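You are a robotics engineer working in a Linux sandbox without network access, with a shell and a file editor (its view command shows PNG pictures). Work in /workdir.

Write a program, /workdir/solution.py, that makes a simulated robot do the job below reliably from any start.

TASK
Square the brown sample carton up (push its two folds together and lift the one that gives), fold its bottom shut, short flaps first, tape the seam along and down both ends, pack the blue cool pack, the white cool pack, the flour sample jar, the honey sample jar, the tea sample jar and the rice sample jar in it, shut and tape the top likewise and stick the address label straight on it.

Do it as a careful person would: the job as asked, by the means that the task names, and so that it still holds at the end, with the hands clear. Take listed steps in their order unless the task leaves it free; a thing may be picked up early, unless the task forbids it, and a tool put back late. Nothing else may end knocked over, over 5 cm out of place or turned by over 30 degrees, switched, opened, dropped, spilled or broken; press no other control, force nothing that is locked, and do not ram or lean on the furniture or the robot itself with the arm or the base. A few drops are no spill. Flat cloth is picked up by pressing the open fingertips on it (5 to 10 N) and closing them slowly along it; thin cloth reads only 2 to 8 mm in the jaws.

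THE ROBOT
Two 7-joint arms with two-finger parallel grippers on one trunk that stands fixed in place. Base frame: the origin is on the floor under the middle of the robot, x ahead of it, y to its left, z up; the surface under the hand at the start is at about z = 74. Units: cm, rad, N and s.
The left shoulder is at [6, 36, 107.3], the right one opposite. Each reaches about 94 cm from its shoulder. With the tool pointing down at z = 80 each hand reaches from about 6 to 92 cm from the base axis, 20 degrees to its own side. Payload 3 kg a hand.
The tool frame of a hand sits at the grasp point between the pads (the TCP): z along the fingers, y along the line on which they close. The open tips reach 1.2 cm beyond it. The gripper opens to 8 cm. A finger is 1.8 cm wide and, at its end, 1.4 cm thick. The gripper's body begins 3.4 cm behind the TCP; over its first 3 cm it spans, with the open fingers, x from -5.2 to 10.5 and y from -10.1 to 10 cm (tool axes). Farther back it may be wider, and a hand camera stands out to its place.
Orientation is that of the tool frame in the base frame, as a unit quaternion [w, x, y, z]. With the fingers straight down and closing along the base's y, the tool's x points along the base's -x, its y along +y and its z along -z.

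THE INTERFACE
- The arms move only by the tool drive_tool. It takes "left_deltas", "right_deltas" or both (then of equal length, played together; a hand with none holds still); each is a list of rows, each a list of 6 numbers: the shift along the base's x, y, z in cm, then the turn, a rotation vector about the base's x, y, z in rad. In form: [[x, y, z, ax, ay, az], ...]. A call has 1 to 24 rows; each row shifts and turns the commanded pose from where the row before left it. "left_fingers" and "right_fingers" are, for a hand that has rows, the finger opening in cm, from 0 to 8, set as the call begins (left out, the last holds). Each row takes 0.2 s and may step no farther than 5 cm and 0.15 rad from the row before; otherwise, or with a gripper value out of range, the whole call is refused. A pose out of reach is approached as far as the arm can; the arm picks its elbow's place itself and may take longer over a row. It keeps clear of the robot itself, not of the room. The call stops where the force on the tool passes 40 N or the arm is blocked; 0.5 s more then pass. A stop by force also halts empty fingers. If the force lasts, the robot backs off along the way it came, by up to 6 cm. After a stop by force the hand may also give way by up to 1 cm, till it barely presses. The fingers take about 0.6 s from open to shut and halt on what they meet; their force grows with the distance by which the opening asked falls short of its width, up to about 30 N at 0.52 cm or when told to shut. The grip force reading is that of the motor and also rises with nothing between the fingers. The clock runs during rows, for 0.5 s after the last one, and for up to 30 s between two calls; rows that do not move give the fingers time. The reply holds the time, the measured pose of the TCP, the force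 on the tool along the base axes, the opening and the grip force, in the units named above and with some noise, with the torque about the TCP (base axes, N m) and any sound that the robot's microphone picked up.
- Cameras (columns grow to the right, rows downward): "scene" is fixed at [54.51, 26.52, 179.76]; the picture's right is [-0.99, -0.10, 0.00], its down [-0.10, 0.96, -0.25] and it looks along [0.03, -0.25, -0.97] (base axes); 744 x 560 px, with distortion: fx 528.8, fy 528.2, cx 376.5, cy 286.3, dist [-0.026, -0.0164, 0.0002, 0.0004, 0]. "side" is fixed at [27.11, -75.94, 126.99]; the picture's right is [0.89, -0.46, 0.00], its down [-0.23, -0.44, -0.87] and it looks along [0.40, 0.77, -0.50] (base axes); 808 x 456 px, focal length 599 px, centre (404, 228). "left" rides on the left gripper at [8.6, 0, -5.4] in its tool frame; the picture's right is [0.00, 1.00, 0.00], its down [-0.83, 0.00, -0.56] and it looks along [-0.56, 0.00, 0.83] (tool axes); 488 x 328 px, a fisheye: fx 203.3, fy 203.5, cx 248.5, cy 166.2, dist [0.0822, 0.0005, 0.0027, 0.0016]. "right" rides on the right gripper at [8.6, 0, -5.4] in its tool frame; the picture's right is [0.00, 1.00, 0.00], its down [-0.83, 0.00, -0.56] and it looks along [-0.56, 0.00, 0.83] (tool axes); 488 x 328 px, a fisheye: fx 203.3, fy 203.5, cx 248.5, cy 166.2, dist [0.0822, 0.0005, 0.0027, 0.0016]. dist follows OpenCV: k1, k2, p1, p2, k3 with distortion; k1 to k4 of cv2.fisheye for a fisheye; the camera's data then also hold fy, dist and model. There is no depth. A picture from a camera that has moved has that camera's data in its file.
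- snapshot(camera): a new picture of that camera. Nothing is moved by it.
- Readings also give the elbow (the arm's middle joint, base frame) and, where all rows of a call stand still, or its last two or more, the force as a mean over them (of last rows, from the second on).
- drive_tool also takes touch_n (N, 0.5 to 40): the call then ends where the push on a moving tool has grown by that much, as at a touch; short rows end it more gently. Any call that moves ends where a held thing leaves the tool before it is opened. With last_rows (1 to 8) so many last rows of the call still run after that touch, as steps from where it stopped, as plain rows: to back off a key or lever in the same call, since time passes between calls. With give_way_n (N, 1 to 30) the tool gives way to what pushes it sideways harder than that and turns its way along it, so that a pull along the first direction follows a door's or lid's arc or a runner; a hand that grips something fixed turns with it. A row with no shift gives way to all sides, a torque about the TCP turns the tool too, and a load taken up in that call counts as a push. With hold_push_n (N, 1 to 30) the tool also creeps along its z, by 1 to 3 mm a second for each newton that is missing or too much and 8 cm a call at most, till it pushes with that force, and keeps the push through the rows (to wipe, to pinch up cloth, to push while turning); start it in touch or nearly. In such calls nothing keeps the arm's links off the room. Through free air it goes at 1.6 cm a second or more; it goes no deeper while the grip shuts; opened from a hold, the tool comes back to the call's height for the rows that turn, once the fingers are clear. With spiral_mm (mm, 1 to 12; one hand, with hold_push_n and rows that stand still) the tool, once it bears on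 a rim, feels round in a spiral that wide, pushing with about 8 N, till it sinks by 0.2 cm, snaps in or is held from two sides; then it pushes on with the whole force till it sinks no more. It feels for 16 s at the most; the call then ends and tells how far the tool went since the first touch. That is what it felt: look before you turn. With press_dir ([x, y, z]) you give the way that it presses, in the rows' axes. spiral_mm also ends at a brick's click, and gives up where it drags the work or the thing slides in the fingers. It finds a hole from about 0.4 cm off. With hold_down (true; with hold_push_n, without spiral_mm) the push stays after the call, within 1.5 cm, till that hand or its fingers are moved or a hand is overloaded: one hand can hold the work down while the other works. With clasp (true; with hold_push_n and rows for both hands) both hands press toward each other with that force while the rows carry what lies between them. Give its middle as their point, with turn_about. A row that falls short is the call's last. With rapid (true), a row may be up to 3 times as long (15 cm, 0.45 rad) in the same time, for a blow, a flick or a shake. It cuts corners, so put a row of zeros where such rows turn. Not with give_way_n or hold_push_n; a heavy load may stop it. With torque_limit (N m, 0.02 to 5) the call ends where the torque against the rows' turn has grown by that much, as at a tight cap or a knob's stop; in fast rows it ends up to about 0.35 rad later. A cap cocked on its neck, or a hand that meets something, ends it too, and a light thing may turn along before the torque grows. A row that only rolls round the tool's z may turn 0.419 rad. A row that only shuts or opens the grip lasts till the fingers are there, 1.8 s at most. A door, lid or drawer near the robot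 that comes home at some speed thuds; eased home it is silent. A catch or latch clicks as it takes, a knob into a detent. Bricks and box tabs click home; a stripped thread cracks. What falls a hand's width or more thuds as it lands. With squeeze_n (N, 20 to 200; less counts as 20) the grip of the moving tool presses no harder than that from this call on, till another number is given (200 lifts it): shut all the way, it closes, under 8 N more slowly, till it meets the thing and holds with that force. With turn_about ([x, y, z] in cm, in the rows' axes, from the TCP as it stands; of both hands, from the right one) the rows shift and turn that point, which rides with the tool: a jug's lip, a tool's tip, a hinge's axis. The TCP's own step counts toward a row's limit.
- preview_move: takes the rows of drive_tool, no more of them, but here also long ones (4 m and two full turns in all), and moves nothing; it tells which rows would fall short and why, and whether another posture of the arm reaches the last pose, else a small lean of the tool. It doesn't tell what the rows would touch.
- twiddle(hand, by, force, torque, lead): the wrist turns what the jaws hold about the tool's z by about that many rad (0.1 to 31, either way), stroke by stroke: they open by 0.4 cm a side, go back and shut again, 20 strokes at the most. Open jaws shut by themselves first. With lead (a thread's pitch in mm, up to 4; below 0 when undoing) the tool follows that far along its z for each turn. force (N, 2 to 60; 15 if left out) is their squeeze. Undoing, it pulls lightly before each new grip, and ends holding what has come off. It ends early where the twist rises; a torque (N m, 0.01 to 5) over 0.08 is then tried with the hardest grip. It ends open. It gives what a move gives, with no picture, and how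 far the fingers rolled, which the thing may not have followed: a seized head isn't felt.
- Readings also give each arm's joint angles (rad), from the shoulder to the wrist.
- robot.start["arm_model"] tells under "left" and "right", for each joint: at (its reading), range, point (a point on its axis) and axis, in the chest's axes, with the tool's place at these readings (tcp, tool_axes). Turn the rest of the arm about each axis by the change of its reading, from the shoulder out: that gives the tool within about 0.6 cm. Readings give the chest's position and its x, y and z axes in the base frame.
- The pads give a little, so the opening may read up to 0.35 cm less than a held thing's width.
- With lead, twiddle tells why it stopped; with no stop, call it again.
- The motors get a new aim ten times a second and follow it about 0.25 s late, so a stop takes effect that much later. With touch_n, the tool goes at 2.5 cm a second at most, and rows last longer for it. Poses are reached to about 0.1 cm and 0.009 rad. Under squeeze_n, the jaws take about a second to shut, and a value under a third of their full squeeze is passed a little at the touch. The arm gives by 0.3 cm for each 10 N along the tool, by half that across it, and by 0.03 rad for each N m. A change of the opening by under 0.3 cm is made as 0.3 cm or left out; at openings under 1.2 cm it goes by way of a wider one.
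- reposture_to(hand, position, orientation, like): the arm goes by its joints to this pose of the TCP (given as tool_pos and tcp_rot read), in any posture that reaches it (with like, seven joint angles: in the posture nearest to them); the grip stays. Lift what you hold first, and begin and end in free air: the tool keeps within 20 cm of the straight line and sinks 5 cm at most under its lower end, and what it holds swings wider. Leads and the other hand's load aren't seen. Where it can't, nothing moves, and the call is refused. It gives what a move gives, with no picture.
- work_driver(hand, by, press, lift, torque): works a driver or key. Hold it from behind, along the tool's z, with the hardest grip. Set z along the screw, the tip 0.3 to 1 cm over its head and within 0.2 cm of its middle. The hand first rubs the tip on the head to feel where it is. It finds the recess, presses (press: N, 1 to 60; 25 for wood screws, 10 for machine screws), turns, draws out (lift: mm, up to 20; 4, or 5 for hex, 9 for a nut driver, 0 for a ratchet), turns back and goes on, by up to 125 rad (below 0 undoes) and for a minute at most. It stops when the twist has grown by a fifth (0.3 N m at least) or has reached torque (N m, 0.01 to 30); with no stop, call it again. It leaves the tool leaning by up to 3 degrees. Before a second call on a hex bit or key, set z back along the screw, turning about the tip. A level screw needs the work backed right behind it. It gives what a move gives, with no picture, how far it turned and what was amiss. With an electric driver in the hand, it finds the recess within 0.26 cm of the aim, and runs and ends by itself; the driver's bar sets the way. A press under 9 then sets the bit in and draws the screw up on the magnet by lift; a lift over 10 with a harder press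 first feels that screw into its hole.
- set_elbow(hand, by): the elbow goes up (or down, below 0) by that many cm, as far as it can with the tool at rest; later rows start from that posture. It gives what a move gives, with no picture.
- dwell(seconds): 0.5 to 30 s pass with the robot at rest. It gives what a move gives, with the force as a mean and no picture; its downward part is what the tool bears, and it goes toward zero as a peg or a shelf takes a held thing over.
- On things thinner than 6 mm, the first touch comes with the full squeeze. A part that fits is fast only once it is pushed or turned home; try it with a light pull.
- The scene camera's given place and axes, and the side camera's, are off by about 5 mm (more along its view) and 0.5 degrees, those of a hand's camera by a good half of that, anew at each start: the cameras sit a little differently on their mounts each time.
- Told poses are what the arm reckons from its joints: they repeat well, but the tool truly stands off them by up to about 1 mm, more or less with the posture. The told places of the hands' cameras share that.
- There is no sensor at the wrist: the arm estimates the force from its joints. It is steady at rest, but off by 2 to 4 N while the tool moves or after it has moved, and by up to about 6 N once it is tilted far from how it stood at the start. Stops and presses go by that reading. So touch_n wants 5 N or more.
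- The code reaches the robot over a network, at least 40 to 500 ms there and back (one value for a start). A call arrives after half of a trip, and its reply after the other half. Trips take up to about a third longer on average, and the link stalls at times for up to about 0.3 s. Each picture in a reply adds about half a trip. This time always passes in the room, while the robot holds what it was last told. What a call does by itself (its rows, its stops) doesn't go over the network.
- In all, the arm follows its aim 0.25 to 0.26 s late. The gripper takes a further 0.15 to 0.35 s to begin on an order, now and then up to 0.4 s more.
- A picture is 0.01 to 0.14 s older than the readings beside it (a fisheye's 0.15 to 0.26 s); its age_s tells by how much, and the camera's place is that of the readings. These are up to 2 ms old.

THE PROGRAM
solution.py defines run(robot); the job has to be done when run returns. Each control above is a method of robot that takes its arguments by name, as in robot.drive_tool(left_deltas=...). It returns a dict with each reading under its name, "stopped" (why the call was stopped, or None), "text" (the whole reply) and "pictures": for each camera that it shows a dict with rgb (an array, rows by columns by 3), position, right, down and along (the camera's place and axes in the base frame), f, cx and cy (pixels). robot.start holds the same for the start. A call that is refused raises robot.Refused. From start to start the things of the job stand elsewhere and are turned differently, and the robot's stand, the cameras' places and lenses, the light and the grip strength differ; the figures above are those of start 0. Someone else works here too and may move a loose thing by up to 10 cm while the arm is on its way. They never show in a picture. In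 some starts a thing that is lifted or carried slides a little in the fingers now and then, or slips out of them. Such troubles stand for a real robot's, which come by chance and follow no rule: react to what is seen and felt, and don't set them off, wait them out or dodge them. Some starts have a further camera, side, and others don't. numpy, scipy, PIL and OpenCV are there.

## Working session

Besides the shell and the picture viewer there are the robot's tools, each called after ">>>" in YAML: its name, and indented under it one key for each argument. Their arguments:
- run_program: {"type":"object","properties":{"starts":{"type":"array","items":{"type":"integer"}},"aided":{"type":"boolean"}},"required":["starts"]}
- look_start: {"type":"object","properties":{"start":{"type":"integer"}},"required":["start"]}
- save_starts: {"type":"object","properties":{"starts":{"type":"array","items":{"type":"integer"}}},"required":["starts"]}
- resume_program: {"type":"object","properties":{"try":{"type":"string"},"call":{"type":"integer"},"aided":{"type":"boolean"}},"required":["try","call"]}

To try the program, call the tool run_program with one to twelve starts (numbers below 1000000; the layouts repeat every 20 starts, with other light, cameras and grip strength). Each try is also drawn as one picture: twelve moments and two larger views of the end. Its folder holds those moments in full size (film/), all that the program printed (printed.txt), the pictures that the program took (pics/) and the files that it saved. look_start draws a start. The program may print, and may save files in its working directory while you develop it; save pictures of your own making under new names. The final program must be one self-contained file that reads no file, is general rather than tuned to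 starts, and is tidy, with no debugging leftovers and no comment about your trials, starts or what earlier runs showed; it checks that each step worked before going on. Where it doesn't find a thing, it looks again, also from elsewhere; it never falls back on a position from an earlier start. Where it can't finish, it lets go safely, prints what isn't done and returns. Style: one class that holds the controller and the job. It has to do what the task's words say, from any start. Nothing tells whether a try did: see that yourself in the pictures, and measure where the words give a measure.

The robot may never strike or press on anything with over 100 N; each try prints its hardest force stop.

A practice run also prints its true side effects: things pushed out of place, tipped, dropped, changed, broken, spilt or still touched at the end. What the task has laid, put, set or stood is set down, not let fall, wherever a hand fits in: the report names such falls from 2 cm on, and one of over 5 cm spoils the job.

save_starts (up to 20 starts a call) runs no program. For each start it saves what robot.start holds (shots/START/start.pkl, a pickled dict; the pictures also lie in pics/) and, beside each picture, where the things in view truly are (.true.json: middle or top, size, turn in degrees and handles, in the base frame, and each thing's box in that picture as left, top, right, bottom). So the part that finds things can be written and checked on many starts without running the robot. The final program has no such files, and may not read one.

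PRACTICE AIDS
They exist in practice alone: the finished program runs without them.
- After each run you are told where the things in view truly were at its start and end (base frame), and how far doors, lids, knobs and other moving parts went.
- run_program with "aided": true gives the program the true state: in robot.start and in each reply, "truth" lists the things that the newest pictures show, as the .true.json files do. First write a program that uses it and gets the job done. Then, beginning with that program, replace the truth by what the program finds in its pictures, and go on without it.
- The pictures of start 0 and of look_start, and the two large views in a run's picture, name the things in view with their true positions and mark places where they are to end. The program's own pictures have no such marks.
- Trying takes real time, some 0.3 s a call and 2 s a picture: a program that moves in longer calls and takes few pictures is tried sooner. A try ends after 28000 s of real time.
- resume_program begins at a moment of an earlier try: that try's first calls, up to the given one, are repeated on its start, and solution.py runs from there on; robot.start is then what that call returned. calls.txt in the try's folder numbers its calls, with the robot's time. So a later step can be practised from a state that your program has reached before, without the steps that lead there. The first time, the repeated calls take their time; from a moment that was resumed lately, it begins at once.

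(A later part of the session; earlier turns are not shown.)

```bash
cd /workdir/dev; ls; ls src; wc -l src/*.py; cat b
```

```text
b
cam.py
e1.py
e2.py
e3.py
e4.py
e5.py
e6.py
e7.py
f1.py
g1.py
g2.py
hdr.py
k1.py
k2.py
k3.py
kin.py
lay.py
lf
lg
lgs
lib0.py
mk.sh
mont.py
p1.py
p2.py
p2lib.py
p3.py
p3lib.py
p4.py
p5.py
p6.py
p7.py
sm
src
src_ctx8a
sub.py
t.py
t1.py
t2.py
t3.py
t4.py
t5.py
t_ik.py
v1.py
v2.py
v3.py
v4.py
v5.py
vis.py
vw.py
x1.py
x9.py
x_label_ok.py
xe.py
xj.py
xs.py
zf.py
00_head.py
10_ctl.py
15_cam.py
17_fit.py
30_work.py
40_pack.py
50_label.py
60_job.py
80_dev.py
82_truth.py
89_run.py
  109 src/00_head.py
  194 src/10_ctl.py
   67 src/15_cam.py
  213 src/17_fit.py
  453 src/30_work.py
  202 src/40_pack.py
   53 src/50_label.py
   35 src/60_job.py
  101 src/80_dev.py
   16 src/82_truth.py
    2 src/89_run.py
 1445 total
#!/usr/bin/env python3
"""build solution.py: ./b [final] [notruth] [from=RUN:STAGE] [until=STAGE] [check=a,b] [x=extra.py]"""
import sys, glob, base64, pickle, py_compile
a = dict((x.split('=', 1) + [1])[:2] for x in sys.argv[1:])
fs = sorted(glob.glob('/workdir/dev/src/*.py')); num = lambda f: int(f.split('/')[-1][:2])
src = ''.join(open(f).read() for f in fs if num(f) < 80)
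if 'final' in a: src = src.rstrip() + '\n\n\ndef run(robot):\n    Packer(robot).run()\n'
else:
    cfg = {k: a[k] for k in ('until',) if k in a}; cfg['check'] = a.get('check', '').split(',')
    if 'rows' in a: cfg['rows'] = int(a['rows'])
    if 'budget' in a: cfg['budget'] = int(a['budget'])
    if 'from' in a:
        r, st = a['from'].split(':'); d = glob.glob(f'/workdir/runs/{r}*')[0]; raw = open(f'{d}/state_{st}.pkl', 'rb').read()
        cfg['state'] = base64.b64encode(raw).decode(); print('resume', d.split('/')[-1], 'call', pickle.loads(raw).get('n', 0))
    src += f'\nCFG = {cfg!r}\n' + open('/workdir/dev/src/80_dev.py').read()
    if 'notruth' not in a: src += open('/workdir/dev/src/82_truth.py').read()
    if 'x' in a: src += open('/workdir/dev/' + a['x']).read()
    src += open('/workdir/dev/src/89_run.py').read()
open('/workdir/solution.py', 'w').write(src); py_compile.compile('/workdir/solution.py', doraise=True)
```

```bash
cd /workdir/dev/src; cat 00_head.py 10_ctl.py 15_cam.py
```

```text
"""Erects a flat carton, tapes its bottom, packs it, tapes its top and labels it. Units: cm, degrees, N."""
import cv2
import numpy as np
from scipy import ndimage, optimize, stats
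from scipy.spatial.transform import Rotation

X, Y, Z = np.eye(3)
HANDS = ('left', 'right')
ROWS = 24                       # the most that one call takes
TABLE, LOW, HIGH = 74, 87, 106  # height of the table top, of a hand clear of the loose things, of the carton too
LONG, SHORT = 12.2, 8.7         # from the carton's middle to the middle of an end wall, of a side wall
CARD, FLAP = .35, 8.6           # the card's thickness, a flap's length
BOTTOM_UP, TOP_UP = 92.9, 84.6  # height of the shut face with the carton upside down, upright
LANE, PARK = -20, -66           # y at which the carton is worked on, at which the tape gun waits
WORK, TAPE = 90, 20             # heading of the carton's long axis for packing, for taping
PACKING = (  # thing, lane, where along the carton it is set down, where its rim is then shoved to
    ('blue cool pack', -1, 2.5, 6.7), ('white cool pack', -1, -1.75, -6.7), ('flour sample jar', 1, 2.5, 7.15),
    ('honey sample jar', 1, 2.5, 2.5), ('tea sample jar', 1, -1.7, 0), ('rice sample jar', -1, 0, 0))
TINTS = {'brown': ((.26, .01, -.27), 16), 'orange': ((.52, 0, -.52), 12), 'red': ((.7, -.32, -.38), 12),
         'yellow': ((.47, .2, -.67), 9), 'green': ((-.36, .44, -.08), 22), 'blue': ((-.3, -.02, .32), 20)}
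WHITES = {'white': 1, 'pale': .9}  # brightness against the table's from which on a thing counts as such
CHART, CELL = ((14, 112), (-84, 66)), .2  # the stretch of the table top that is charted, and how finely


def vec(*values):
    return np.array(values, float)


def unit(v):
    return np.asarray(v, float) / np.linalg.norm(v)


def sin(deg):
    return np.sin(np.radians(deg))


def cos(deg):
    return np.cos(np.radians(deg))


def rot(axis, deg):
    return Rotation.from_rotvec(unit(axis) * np.radians(deg)).as_matrix()


def heading(deg):
    return vec(cos(deg), sin(deg), 0)


def bearing(v):
    return float(np.degrees(np.arctan2(v[1], v[0])))


def frame(z, x):
    """The tool's axes with the fingers along z and the camera's side toward x."""
    z = unit(z)
    x = unit(x - z * (x @ z))
    return np.column_stack([x, np.cross(z, x), z])


def leaning(side, deg, camera):
    """The tool's axes with the fingers down and the wrist leaning toward a side."""
    return frame(-Z * cos(deg) - side * sin(deg), camera)


def block(x, y, low, high):
    """The corners of a block of these half lengths, between two heights."""
    return np.array([(i * x, j * y, z) for i in (-1, 1) for j in (-1, 1) for z in (low, high)])


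def drum(radius, low, high):
    return np.array([radius * heading(angle) + z * Z for angle in range(0, 360, 20) for z in (low, high)])


def placed(points, pose):
    """The points of a shape that stands at x, y and heading."""
    return points @ np.array([heading(pose[2]), heading(pose[2] + 90), Z]) + vec(*pose[:2], 0)


LID, PACK = drum(2.3, 76.9, 78.1), block(4.25, 2.5, 75, 76.4)
THINGS = {  # how well it has to fit, the headings to try, then the convex parts with their colours
    'flat carton': (.42, range(-90, 90, 15), ('brown', block(13.6, 20.55, 74.2, 75))),
    'tape gun': (.33, range(0, 360, 10), ('red', drum(3.3, 79.8, 79.8)), ('orange', drum(5.35, 74.6, 79.5)),
                 ('red', block(6.25, 1.1, 75.2, 78.6) - (12.8, 2.83, 0))),
    'label': (.45, range(-40, 41, 20), ('white', block(3.3, 3.8, 81.5, 81.5) + 1.65 * X),
              ('black', block(5.9, 6, 74.3, 81.4) + 3.35 * X)),
    'blue cool pack': (.47, range(0, 180, 20), ('blue', PACK)),
    'white cool pack': (.44, range(0, 180, 20), ('pale', PACK)),
    'flour sample jar': (.5, [0], ('red', LID)),
    'honey sample jar': (.5, [0], ('yellow', LID)),
    'tea sample jar': (.5, [0], ('green', LID)),
    'rice sample jar': (.5, [0], ('black', LID)),
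}
FEEDER = np.vstack([block(6.3, 6.3, 74, 81.5) + 3.35 * X, block(5.2, 4.1, 81.5, 81.5)])
GUN = np.vstack([drum(5.8, 74, 80), block(15.8, 1.8, 74, 80) - (3.7, 4.4, 0)])
BODIES = {'label': FEEDER, 'tape gun': GUN, 'flat carton': block(13.6, 20.55, 74, 75.2),
          **{name: drum(2.4, 74, 78.1) if 'jar' in name else block(4.25, 2.5, 74, 76.4) for name, *_ in PACKING}}
PALM = np.array([(x, y, -3.4) for x in (-2.2, 2.2) for y in np.linspace(-10.1, 10.1, 9)]  # the hand's underside
                + [(x, y, z) for x, z in ((-5.2, -4.5), (7.7, -4.9), (10.5, -4.9)) for y in (-1.8, 1.8)])
WRIST = drum(6.5, -15, -27)[::3]


class Trouble(Exception):
    """A step did not work."""


class Stuck(Exception):
    """A step did not work however often it was begun."""


class Packer:
    def __init__(self, robot):
        self.robot = robot
        self.now = robot.start
        self.aim = {hand: self.pose(hand) for hand in HANDS}
        self.arms, self.chest = robot.start['arm_model'], vec(*robot.start['chest position'])
        self.heard = ''
        self.edge, self.back, self.wall = 22, 112, 53
        self.work_place = self.tape_place = self.gun_home = self.gun_park = None
        self.places = {}  # x, y and heading of the things on the table
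        self.fallen = {}  # things that have slipped, with the tilt at which they lie
        self.held = {}    # for a hand, its load and the pose in which it took that
        self.middle, self.yaw, self.level = None, WORK, BOTTOM_UP
        self.shape = None  # the carton's half length, half width and height while it is a plain block
        self.gun_taken, self.gun_turn, self.gun_sunk, self.gun_reach = None, np.eye(3), 0, 0

    # ------------------------------------------------------------------ moving and feeling

    def pose(self, hand):
        w, x, y, z = self.now[hand + '_tcp_rot']
        return vec(*self.now[hand + '_tool_pos']), Rotation.from_quat([x, y, z, w]).as_matrix()

    def force(self, hand):
        return vec(*self.now[hand + '_force'])

    def width(self, hand):
        return self.now[hand + '_gripper_width']

    def call(self, name, **args):
        try:
            reply = getattr(self.robot, name)(**args)
        except self.robot.Refused as refusal:
            raise Trouble(refusal) from None
        if 'left_tool_pos' in reply:
            self.now = reply
        self.heard += ''.join(line for line in reply['text'].splitlines() if line.startswith('heard'))
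        return reply

    def move(self, left=None, right=None, step=4., turn=.14, grip=None, **options):
        """Drives the hands through equally many poses; None in a pose keeps that part. Tells whether a touch ended it."""
        paths = {hand: path for hand, path in zip(HANDS, (left, right)) if path}
        rows, ends = {hand: [] for hand in paths}, {hand: [] for hand in paths}
        last = dict(self.aim)
        for poses in zip(*paths.values()):
            legs = {}
            for hand, (p, axes) in zip(paths, poses):
                p0, axes0 = last[hand]
                last[hand] = (p0 if p is None else p, axes0 if axes is None else axes)
                legs[hand] = (p0, axes0, last[hand][0] - p0, Rotation.from_matrix(last[hand][1] @ axes0.T).as_rotvec())
            count = max(1, *(int(np.ceil(max(np.linalg.norm(shift) / step, np.linalg.norm(spin) / turn) - 1e-6))
                             for _, _, shift, spin in legs.values()))
            for hand, (p0, axes0, shift, spin) in legs.items():
                for k in range(1, count + 1):
                    rows[hand].append((np.r_[shift, spin] / count).tolist())
                    ends[hand].append((p0 + shift * k / count,
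                                       Rotation.from_rotvec(spin * k / count).as_matrix() @ axes0))
        fingers = {hand + '_fingers': float(width) for hand, width in (grip or {}).items()}
        for first in range(0, len(next(iter(rows.values()))), ROWS):
            reply = self.call('drive_tool', **{hand + '_deltas': rows[hand][first:first + ROWS] for hand in paths},
                              **fingers, **options)
            for hand in paths:
                self.aim[hand] = ends[hand][first:first + ROWS][-1]
            short = 'out of reach' in reply['text'] and any(
                np.linalg.norm(self.aim[hand][0] - self.pose(hand)[0]) > .6 for hand in paths)
            if reply['stopped'] or 'out of reach' in reply['text']:
                self.aim.update({hand: self.pose(hand) for hand in (HANDS if reply['stopped'] else paths)})
            if 'as much as was asked' in (reply['stopped'] or ''):
                return True
            if reply['stopped'] or short:
                raise Trouble(reply['stopped'] or 'a pose is out of reach')
        return False

    def go(self, hand, *poses, width=None, **options):
        return self.move(**{hand: poses}, grip=None if width is None else {hand: width}, **options)

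    def shift(self, hand, by, **options):
        return self.go(hand, (self.aim[hand][0] + by, None), **options)

    def both(self, poses, **options):
        return self.move([pair[0] for pair in poses], [pair[1] for pair in poses], **options)

    def grip(self, hand, width, **options):
        self.go(hand, *[(None, None)] * 4, width=width, **options)
        return self.width(hand)

    def wait(self, seconds):
        self.call('dwell', seconds=seconds)

    def press(self, hand, way, newtons, reach, stiffness=45., rest=None):
        """Moves along a way in short steps till the hand pushes that hard. Tells whether it does."""
        rest = self.force(hand) if rest is None else rest
        gone = 0
        for _ in range(int(reach / .15) + 1):
            lacking = newtons + (self.force(hand) - rest) @ way
            if lacking < 1 or gone >= reach:
                break
            step = float(np.clip(lacking / stiffness, .08, .4))
            self.go(hand, (self.aim[hand][0] + step * way, None), (None, None))
            gone += step
        return newtons + (self.force(hand) - rest) @ way < 1

    def retire(self, *hands):
        """Lifts hands clear and takes them to the side."""
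        rests = {hand: vec(48, 28 if hand == 'left' else -48, 110) for hand in hands}
        hands = [hand for hand in hands if np.linalg.norm(self.aim[hand][0] - rests[hand]) > 1]
        if any(self.aim[hand][0][2] < 109 for hand in hands):
            self.move(**{hand: [self.rise(hand, 110)] for hand in hands})
        for hand in hands:
            self.carry(hand, rests[hand])

    def carry(self, hand, p, spin=180., pitch=0., height=HIGH):
        """Takes a hand over the table to a place, with the camera toward a heading and the elbow up.

        In a plain move the elbow would drift sideways as the wrist turns, and there is a wall beside it.
        """
        if self.aim[hand][0][2] < height - .5:
            self.go(hand, self.rise(hand, height))
        side = 1 if hand == 'left' else -1
        inward = np.arctan2(36 - side * p[1], p[0] - 6)
        self.swing(hand, vec(p[0], p[1], max(p[2], height)), leaning(heading(spin), pitch, heading(spin)),
                   [inward, .2, 0, 2, 0, 1, inward + side * np.radians(spin - 180)])

    def swing(self, hand, p, axes, like):
        """Takes a hand to a pose with the arm in a posture like the given one, but with the elbow off the wall."""
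        def misfit(joints):
            tcp, tool, outmost = self.arm(hand, joints)
            return np.r_[tcp - p, 30 * Rotation.from_matrix(tool @ axes.T).as_rotvec(), .2 * (joints - like),
                         max(outmost + 4 - self.wall, 0)]

        low, high = np.array(self.arms[hand]['range']).T + [[.06], [-.06]]
        joints = optimize.least_squares(misfit, np.clip(like, low, high), bounds=(low, high), max_nfev=40).x
        reply = self.call('reposture_to', hand=hand, position=p.tolist(), like=joints.tolist(),
                          orientation=np.roll(Rotation.from_matrix(axes).as_quat(), 1).tolist())
        self.aim[hand] = self.pose(hand)
        if reply['stopped']:
            raise Trouble(reply['stopped'])

    def arm(self, hand, joints):
        """The tool's place and axes at these joint angles, and the greatest y that the elbow's housing reaches."""
        model = self.arms[hand]
        turn, shift, hinges = np.eye(3), self.chest, []
        for point, axis, change in zip(np.array(model['point']), np.array(model['axis']), joints - np.array(model['at'])):
            hinges.append((turn @ point + shift, turn @ axis))
            turn = turn @ rot(axis, np.degrees(change))
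            shift = hinges[-1][0] - turn @ point
        elbow, axis = hinges[3]
        return turn @ model['tcp'] + shift, turn @ np.array(model['tool_axes']).T, elbow[1] + 7.2 * abs(axis[1]) + 6.3

    def rise(self, hand, z):
        """The pose of a hand, raised to at least that height."""
        p, axes = self.aim[hand]
        return vec(p[0], p[1], max(p[2], z)), axes

    def set_down(self, hand, p, axes):
        """Lowers a hand's load toward a pose till it stands, and lets go of it."""
        z = self.aim[hand][0][2]
        self.go(hand, *[(vec(*p[:2], min(z, most)), axes) for most in (HIGH, p[2] + 8)], step=3, turn=.1)
        self.go(hand, (p, axes), step=.5, touch_n=14)
        self.grip(hand, min(self.width(hand) + 3, 8))
        del self.held[hand]
        self.shift(hand, 20 * Z)

    def let_go(self):
        """Takes the hands off the work, after they have put back what they carry."""
        self.wait(2)
        for hand, (name, p, axes) in list(self.held.items()):
            if self.width(hand) < 1 and name != 'label':
                self.places[name] = vec(*self.pose(hand)[0][:2], self.places[name][2])
                self.fallen[name] = 0
                del self.held[hand]
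        for hand in HANDS:
            if hand not in self.held:
                self.grip(hand, max(self.width(hand), 2.5))
            self.shift(hand, -3 * self.aim[hand][1][:, 2], step=1.5)
            self.go(hand, self.rise(hand, HIGH))
        for hand, (name, p, axes) in list(self.held.items()):
            self.set_down(hand, p, axes)
        self.retire(*HANDS)

    # ------------------------------------------------------------------ the carton's frame

    @property
    def along(self):
        """The carton's long axis, toward its left or far end."""
        return heading(self.yaw)

    @property
    def across(self):
        """The carton's short axis, toward its near or left side."""
        return heading(self.yaw + 90)

    def at(self, along, across, z):
        return vec(*self.middle[:2], z) + along * self.along + across * self.across

    # ------------------------------------------------------------------ seeing

    @staticmethod
    def pixels(picture, points):
        """Where points of the base frame lie in a picture; nan behind the camera."""
        offset = points - np.asarray(picture['position'])
        x, y, z = (offset @ np.asarray(picture[axis]) for axis in ('right', 'down', 'along'))
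        k = picture.get('dist', np.zeros(5))
        if picture.get('model') == 'fisheye':
            radius = np.hypot(x, y) + 1e-9
            angle = np.arctan2(radius, z)
            gain = angle * np.polyval([*k[3::-1], 1], angle ** 2) / radius
            u, v = x * gain, y * gain
        else:
            z = np.where(z > 1, z, np.nan)
            x, y = x / z, y / z
            square = np.where(x * x + y * y < 1.2, x * x + y * y, np.nan)
            gain = np.polyval([k[4], k[1], k[0], 1], square)
            u = x * gain + 2 * k[2] * x * y + k[3] * (square + 2 * x * x)
            v = y * gain + 2 * k[3] * x * y + k[2] * (square + 2 * y * y)
        return picture['f'] * u + picture['cx'], picture.get('fy', picture['f']) * v + picture['cy']

    def colours(self, picture, points):
        """The colours that a picture shows at a grid of points."""
        u, v = (np.nan_to_num(p, nan=-9).astype(np.float32) for p in self.pixels(picture, points))
        return cv2.remap(picture['rgb'], u, v, cv2.INTER_LINEAR).astype(np.float32) + 2

    def chart(self, picture):
        """The picture as it falls on the table top, with colours relative to the top's own.

        The chart's rows run along x and its columns along y.
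        """
        x, y = np.meshgrid(*(np.arange(low, high, CELL) for low, high in CHART), indexing='ij')
        u, v = (np.nan_to_num(p, nan=-9).astype(np.float32)
                for p in self.pixels(picture, np.dstack([x, y, np.full_like(x, TABLE)])))
        rows, columns = picture['rgb'].shape[:2]
        seen = (u > 1) & (u < columns - 2) & (v > 1) & (v < rows - 2)
        if picture.get('model') == 'fisheye':
            seen &= (v < .66 * rows) & (np.hypot(u - columns / 2, v - rows / 2) < .47 * columns)
        rgb = cv2.GaussianBlur(cv2.remap(picture['rgb'], u, v, cv2.INTER_CUBIC).astype(np.float32), (0, 0), .8) + 2
        light = rgb.mean(axis=2)
        tint = rgb / light[..., None]
        grey = seen & (np.abs(tint - 1).max(axis=2) < .16) & (light > 50) & (x > self.edge) & (y > -75) & (y < 48)
        if grey.sum() < 500:
            raise Trouble('the table is not in view')
        own = np.median(tint[grey], axis=0)
        grey = seen & (np.abs(tint - own).max(axis=2) < .05) & (light > .7 * np.median(light[grey]))
        coarse = np.where(grey, light, np.nan)[::10, ::10]
        nearest = ndimage.distance_transform_edt(np.isnan(coarse), return_distances=False, return_indices=True)
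        ground = ndimage.gaussian_filter(ndimage.median_filter(coarse[tuple(nearest)], 11), 1.5)
        rgb /= own * cv2.resize(ground, light.shape[::-1])[..., None]
        return {'eye': np.asarray(picture['position']), 'rgb': rgb, 'seen': seen}

    @staticmethod
    def cells(chart, points):
        """Where points of the base frame lie in a chart, as rows and columns."""
        eye = chart['eye']
        fallen = eye + (points - eye) * ((eye[2] - TABLE) / (eye[2] - points[..., 2]))[..., None]
        return (fallen[..., :2] - np.array(CHART)[:, 0]) / CELL

    @staticmethod
    def place(chart, cell, z):
        """The point at that height which lies at a row and column of a chart."""
        eye = chart['eye']
        fallen = vec(*(np.asarray(cell) * CELL + np.array(CHART)[:, 0]), TABLE)
        return eye + (fallen - eye) * (eye[2] - z) / (eye[2] - TABLE)
```

```bash
cd /workdir/dev/src; cat 17_fit.py
```

```text
    @staticmethod
    def likeness(chart, colour):
        """How much each cell of a chart has that colour, from 0 to 1."""
        light = chart['rgb'].mean(axis=2)
        tint = chart['rgb'] / light[..., None] - 1
        strength = np.linalg.norm(tint, axis=2)
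        if colour == 'any':
            like = np.clip(np.max([(strength - .05) / .07, (light - 1.1) / .15, (.7 - light) / .2], axis=0), 0, 1)
        elif colour in WHITES:
            like = np.clip((light - WHITES[colour]) / .23, 0, 1) * np.clip((.3 - strength) / .1, 0, 1)
        elif colour == 'black':
            like = np.clip((.85 - light) / .35, 0, 1) * np.clip((.4 - strength) / .15, 0, 1)
        else:
            own, spread = vec(*TINTS[colour][0]), TINTS[colour][1]
            share = tint @ unit(own)
            off = np.degrees(np.arccos(np.clip(share / (strength + 1e-6), -1, 1)))
            like = np.clip(1.5 * share / np.linalg.norm(own) - .3, 0, 1) * np.clip(2 - off / spread, 0, 1)
        return np.where(chart['seen'], like, 0).astype(np.float32)

    def contrast(self, chart, like, corners, margin):
        """How well the outline of a convex body parts a colour from its surroundings, at most 1."""
        hull = cv2.convexHull(self.cells(chart, corners).astype(np.float32))[:, 0].astype(float)
        hull = np.vstack([hull, hull[:1]])
        sides = np.diff(hull, axis=0)
        lengths = np.linalg.norm(sides, axis=1) + 1e-9
        run = np.r_[0, np.cumsum(lengths)]
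        marks = (np.arange(96) + .5) / 96 * run[-1]
        side = np.searchsorted(run, marks) - 1
        way = sides[side] / lengths[side, None]
        edge, outward = hull[side] + way * (marks - run[side])[:, None], way[:, ::-1] * (1, -1) * margin / CELL
        inner, outer, *seen = (ndimage.map_coordinates(layer, (edge + k * outward).T, order=1)
                               for layer, k in ((like, -1), (like, 1), (chart['seen'], -2), (chart['seen'], 2)))
        seen = seen[0] & seen[1]
        return float(((inner - outer) * seen).sum() / max(seen.sum(), 60))

    def fit(self, chart, parts, guesses, margin=.4):
        """Finds, from guesses on, the x, y and heading at which convex parts fit their likenesses best, and how well."""
        def misfit(pose, stage):
            return -np.mean([self.contrast(chart, layers[stage], placed(corners, pose), widths[stage])
                             for layers, corners in blurred])

        size = max(np.linalg.norm(corners[:, :2], axis=1).max() for _, corners in parts)
        widths = max(2 * margin, size / 12), margin
        blurred = [([cv2.GaussianBlur(like, (0, 0), blur / CELL) for blur in (.75 * widths[0], margin / 2)], corners)
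                   for like, corners in parts]
        found = []
        for pose in sorted(guesses, key=lambda guess: misfit(guess, 0))[:4]:
            for stage, width in enumerate(widths):
                simplex = pose + np.vstack([0 * X, np.diag([width, width, np.degrees(width / size)])])
                best = optimize.minimize(misfit, pose, (stage,), 'Nelder-Mead', options={
                    'initial_simplex': simplex, 'xatol': .02, 'fatol': 1e-3, 'maxfev': 150})
                pose = best.x
            found.append((-best.fun, pose))
        return max(found, key=lambda pair: pair[0], default=(0, None))

    def patches(self, chart, like, part):
        """The middles of the most marked patches of a colour on the table that are about as large as a part."""
        small, radius = like[::2, ::2], np.ptp(part[:, :2], axis=0).mean() / 2
        inner, outer = (cv2.GaussianBlur(small, (0, 0), k * radius / CELL / 2) for k in (.5, 1.1))
        relief = inner - outer
        peaks = np.argwhere((relief == ndimage.maximum_filter(relief, int(radius / CELL / 2))) & (relief > .06))
        places = [self.place(chart, 2 * peak, part[:, 2].mean()) for peak in peaks[np.argsort(-relief[tuple(peaks.T)])]]
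        return [p for p in places if self.edge + 1 < p[0] < 95 and p[1] < self.wall][:6]

    def blank(self, chart, like, corners):
        hull = cv2.convexHull(np.round(self.cells(chart, corners)[:, ::-1]).astype(np.int32))
        cv2.fillConvexPoly(like, hull, 0)

    def sight(self, chart, name, near=False):
        """How well a thing shows in a chart, and its x, y and heading; with near, only where it last was."""
        _, headings, *parts = THINGS[name]
        parts = [(self.likeness(chart, colour), corners) for colour, corners in parts]
        like, corners = parts[0]
        for other in {'label', 'tape gun'} & set(self.places) - {name}:
            self.blank(chart, like, placed(BODIES[other], self.places[other]))
        if self.middle is not None:
            self.blank(chart, like, self.carton_body(.5))
        if near:
            return self.fit(chart, parts, [self.places[name]])
        return self.fit(chart, parts, [vec(*(p - placed(corners.mean(axis=0), (0, 0, yaw)))[:2], yaw)
                                       for p in self.patches(chart, like, corners) for yaw in headings])

    def sight_fallen(self, chart, name):
        """How well a jar that may lie any way up shows in a chart, its x, y and heading, and its tilt."""
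        lid, whole = (self.likeness(chart, colour) for colour in (THINGS[name][2][0], 'any'))
        whole = np.maximum(whole, lid)
        for body in self.obstacles(name, margin=.5)[1:]:
            self.blank(chart, lid, body)
            self.blank(chart, whole, body)
        found = [(0, None, 0)]
        for guess in self.patches(chart, whole, BODIES[name]):
            cell = np.round(self.cells(chart, guess)).astype(int)
            windows = [cv2.getRectSubPix(like, (91, 91), cell[::-1].tolist()) for like in (lid, whole)]
            for tilt, yaw in [(0, 0), (180, 0)] + [(90, yaw) for yaw in range(0, 360, 12)]:
                masks = self.draw_jar(chart, guess, rot(Z, yaw) @ rot(Y, tilt))
                around = cv2.dilate(masks[1], np.ones((9, 9)))
                error = sum(weight * cv2.matchTemplate(window, mask, cv2.TM_SQDIFF, mask=around)
                            for window, mask, weight in zip(windows, masks, (1.5, 1))) / masks[1].sum()
                least, _, (column, row), _ = cv2.minMaxLoc(error)
                found.append((1 - least, vec(*self.place(chart, cell + (row, column) - 10, guess[2])[:2], yaw), tilt))
        return max(found, key=lambda option: option[0])

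    def draw_jar(self, chart, middle, turn):
        """The cells round its middle in which a chart would show a jar's lid, and those of the whole jar."""
        masks = np.zeros((2, 71, 71), np.float32)
        parts = [(drum(2.3, .85, 2.05) @ turn.T + middle, 1), (drum(2.15, -2.05, .85) @ turn.T + middle, 0)]
        for corners, lid in parts[::-1 if (chart['eye'] - middle) @ turn[:, 2] > 0 else 1]:
            cells = self.cells(chart, corners) - np.round(self.cells(chart, middle)) + 35
            for mask, value in zip(masks, (lid, 1)):
                cv2.fillConvexPoly(mask, cv2.convexHull(np.round(cells[:, ::-1]).astype(np.int32)), value)
        return masks

    def picture(self, camera):
        return self.call('snapshot', camera=camera)['pictures'][camera]

    def look(self, camera):
        return self.chart(self.picture(camera))

    def view(self, hand, x, y, z=112., spin=180):
        """The picture from a hand that is taken there."""
        self.carry(hand, vec(x, y, z), spin)
        self.go(hand, (vec(x, y, z), None), (None, None), (None, None), width=8)
        return self.picture(hand)

    def spot(self, name, *charts, near=False):
        """Notes where a thing is, if one of the charts shows it. Tells whether one does."""
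        if name in self.fallen and 'jar' in name:
            least, (score, place, tilt) = .42, self.sight_fallen(charts[0], name)
            self.fallen[name] = tilt if score > least else self.fallen[name]
        else:
            least = THINGS[name][0]
            score, place = max((self.sight(chart, name, near) for chart in charts), key=lambda pair: pair[0])
        self.note('spot', name, round(score, 2), place)
        if score > least:
            self.places[name] = place
        return score > least

    def search(self, name):
        """Looks for a thing all over the table, from one place after another. Tells whether it was found."""
        for hand, x, y in (('left', 58, 5), ('left', 40, 25), ('left', 62, 30), ('right', 40, -15), ('right', 66, -15),
                           ('right', 40, -50), ('right', 62, -50)):
            self.retire(*(other for other in HANDS if other != hand))
            if self.spot(name, self.chart(self.view(hand, x, y))):
                return True
        return False

    def find(self, name, hand, height):
        """Where a thing is now, seen from close by."""
        for _ in range(4):
            x, y, _ = self.places[name]
            if self.spot(name, self.chart(self.view(hand, max(x - 4, 32), float(np.clip(y, -68, 38)), height))):
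                if np.linalg.norm(self.places[name][:2] - (x, y)) < 4:
                    return self.places[name]
            elif not self.search(name):
                break
        raise Trouble(f'the {name} was not found')

    def measure_table(self, charts):
        """Finds the table's near edge, the wall at its left and the foot of whatever stands at its back."""
        x, y = (np.arange(low, high, CELL) for low, high in CHART)
        edges, walls, feet = [(.06, self.edge)], [(.06, self.wall)], [self.back]
        for chart in charts:
            rgb = cv2.GaussianBlur(chart['rgb'], (0, 0), 2)
            seen = ndimage.binary_erosion(chart['seen'], iterations=8)
            steps = [np.linalg.norm(np.roll(rgb, 3, axis) - np.roll(rgb, -3, axis), axis=2) for axis in (0, 1)]
            edges += [(np.percentile(steps[0][row, seen[row]], 30), x[row]) for row in np.flatnonzero(x < 55)
                      if seen[row].sum() > 250]
            walls += [(np.percentile(steps[1][rows, column], 30), y[column]) for column in np.flatnonzero(y > 48)
                      if (rows := seen[:, column] & (x > 48)).sum() > 100]
            warm = ((rgb[..., 0] - rgb[..., 2]) / rgb.mean(axis=2) > .06).astype(np.float32) * seen
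            for name, body in (('flat carton', block(15.5, 22.5, 74, 75)), ('tape gun', GUN), ('label', FEEDER)):
                self.blank(chart, warm, placed(body, self.places[name]))
            warm = cv2.erode(warm, np.ones((10, 25), np.uint8))[:, (y > -32) & (y < -2)].any(axis=1)
            feet += list(x[warm & (x > self.places['flat carton'][0])][:1] - 1)
        self.edge, self.wall, self.back = max(edges)[1], max(walls)[1], min(feet)

    def survey(self):
        """Finds all things, and the places where there is room to work."""
        self.retire(*HANDS)
        charts = []
        for x in (36, 58):
            self.both([[(vec(x, y, 112), None) for y in (26, -30)]] * 3, grip={'left': 8, 'right': 8})
            charts += [self.look(hand) for hand in HANDS]
        for name in THINGS:
            if not self.spot(name, *charts) and not self.search(name):
                raise Trouble(f'the {name} was not found')
        self.measure_table(charts)
        self.note('table', self.edge, self.wall, self.back)
        self.work_place = vec(min(max(54, self.edge + 10), self.back - 12), LANE, TABLE)
        self.tape_place = vec(min(max(57, self.edge + 13), self.back - 17.5), LANE, TABLE)
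        self.gun_home = self.places['tape gun']
        self.gun_park = vec(float(np.clip(self.gun_home[0], self.edge + 18, 68)), PARK + 2.83, 0)
        self.retire(*HANDS)

    def check_carton(self):
        """Looks at the carton from before and behind, which cancels the camera's errors, and notes where it stands.

        Gives the two pictures.
        """
        body = block(*self.shape[:2], TABLE, self.shape[2])
        self.retire('left')
        for _ in range(3):
            x, y, z = self.at(0, 0, min(self.shape[2] + 26, 122))
            pictures = [self.view('right', x + ahead, y, z, spin) for ahead, spin in ((-9, 180), (9, 360))]
            guesses = [vec(x + i, y + j, self.yaw + turn) for i in range(-12, 13, 4) for j in range(-12, 13, 4)
                       for turn in (-20, 0, 20)]
            fits = [self.fit(chart, [(self.likeness(chart, 'brown'), body)], guesses) for chart in map(self.chart, pictures)]
            score, off = np.mean([fit[0] for fit in fits]), np.mean([fit[1] for fit in fits], axis=0) - (x, y, self.yaw)
            self.note('carton', round(score, 2), off, [fit[1] - (x, y, self.yaw) for fit in fits])
            self.retire('right')
            return pictures
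```

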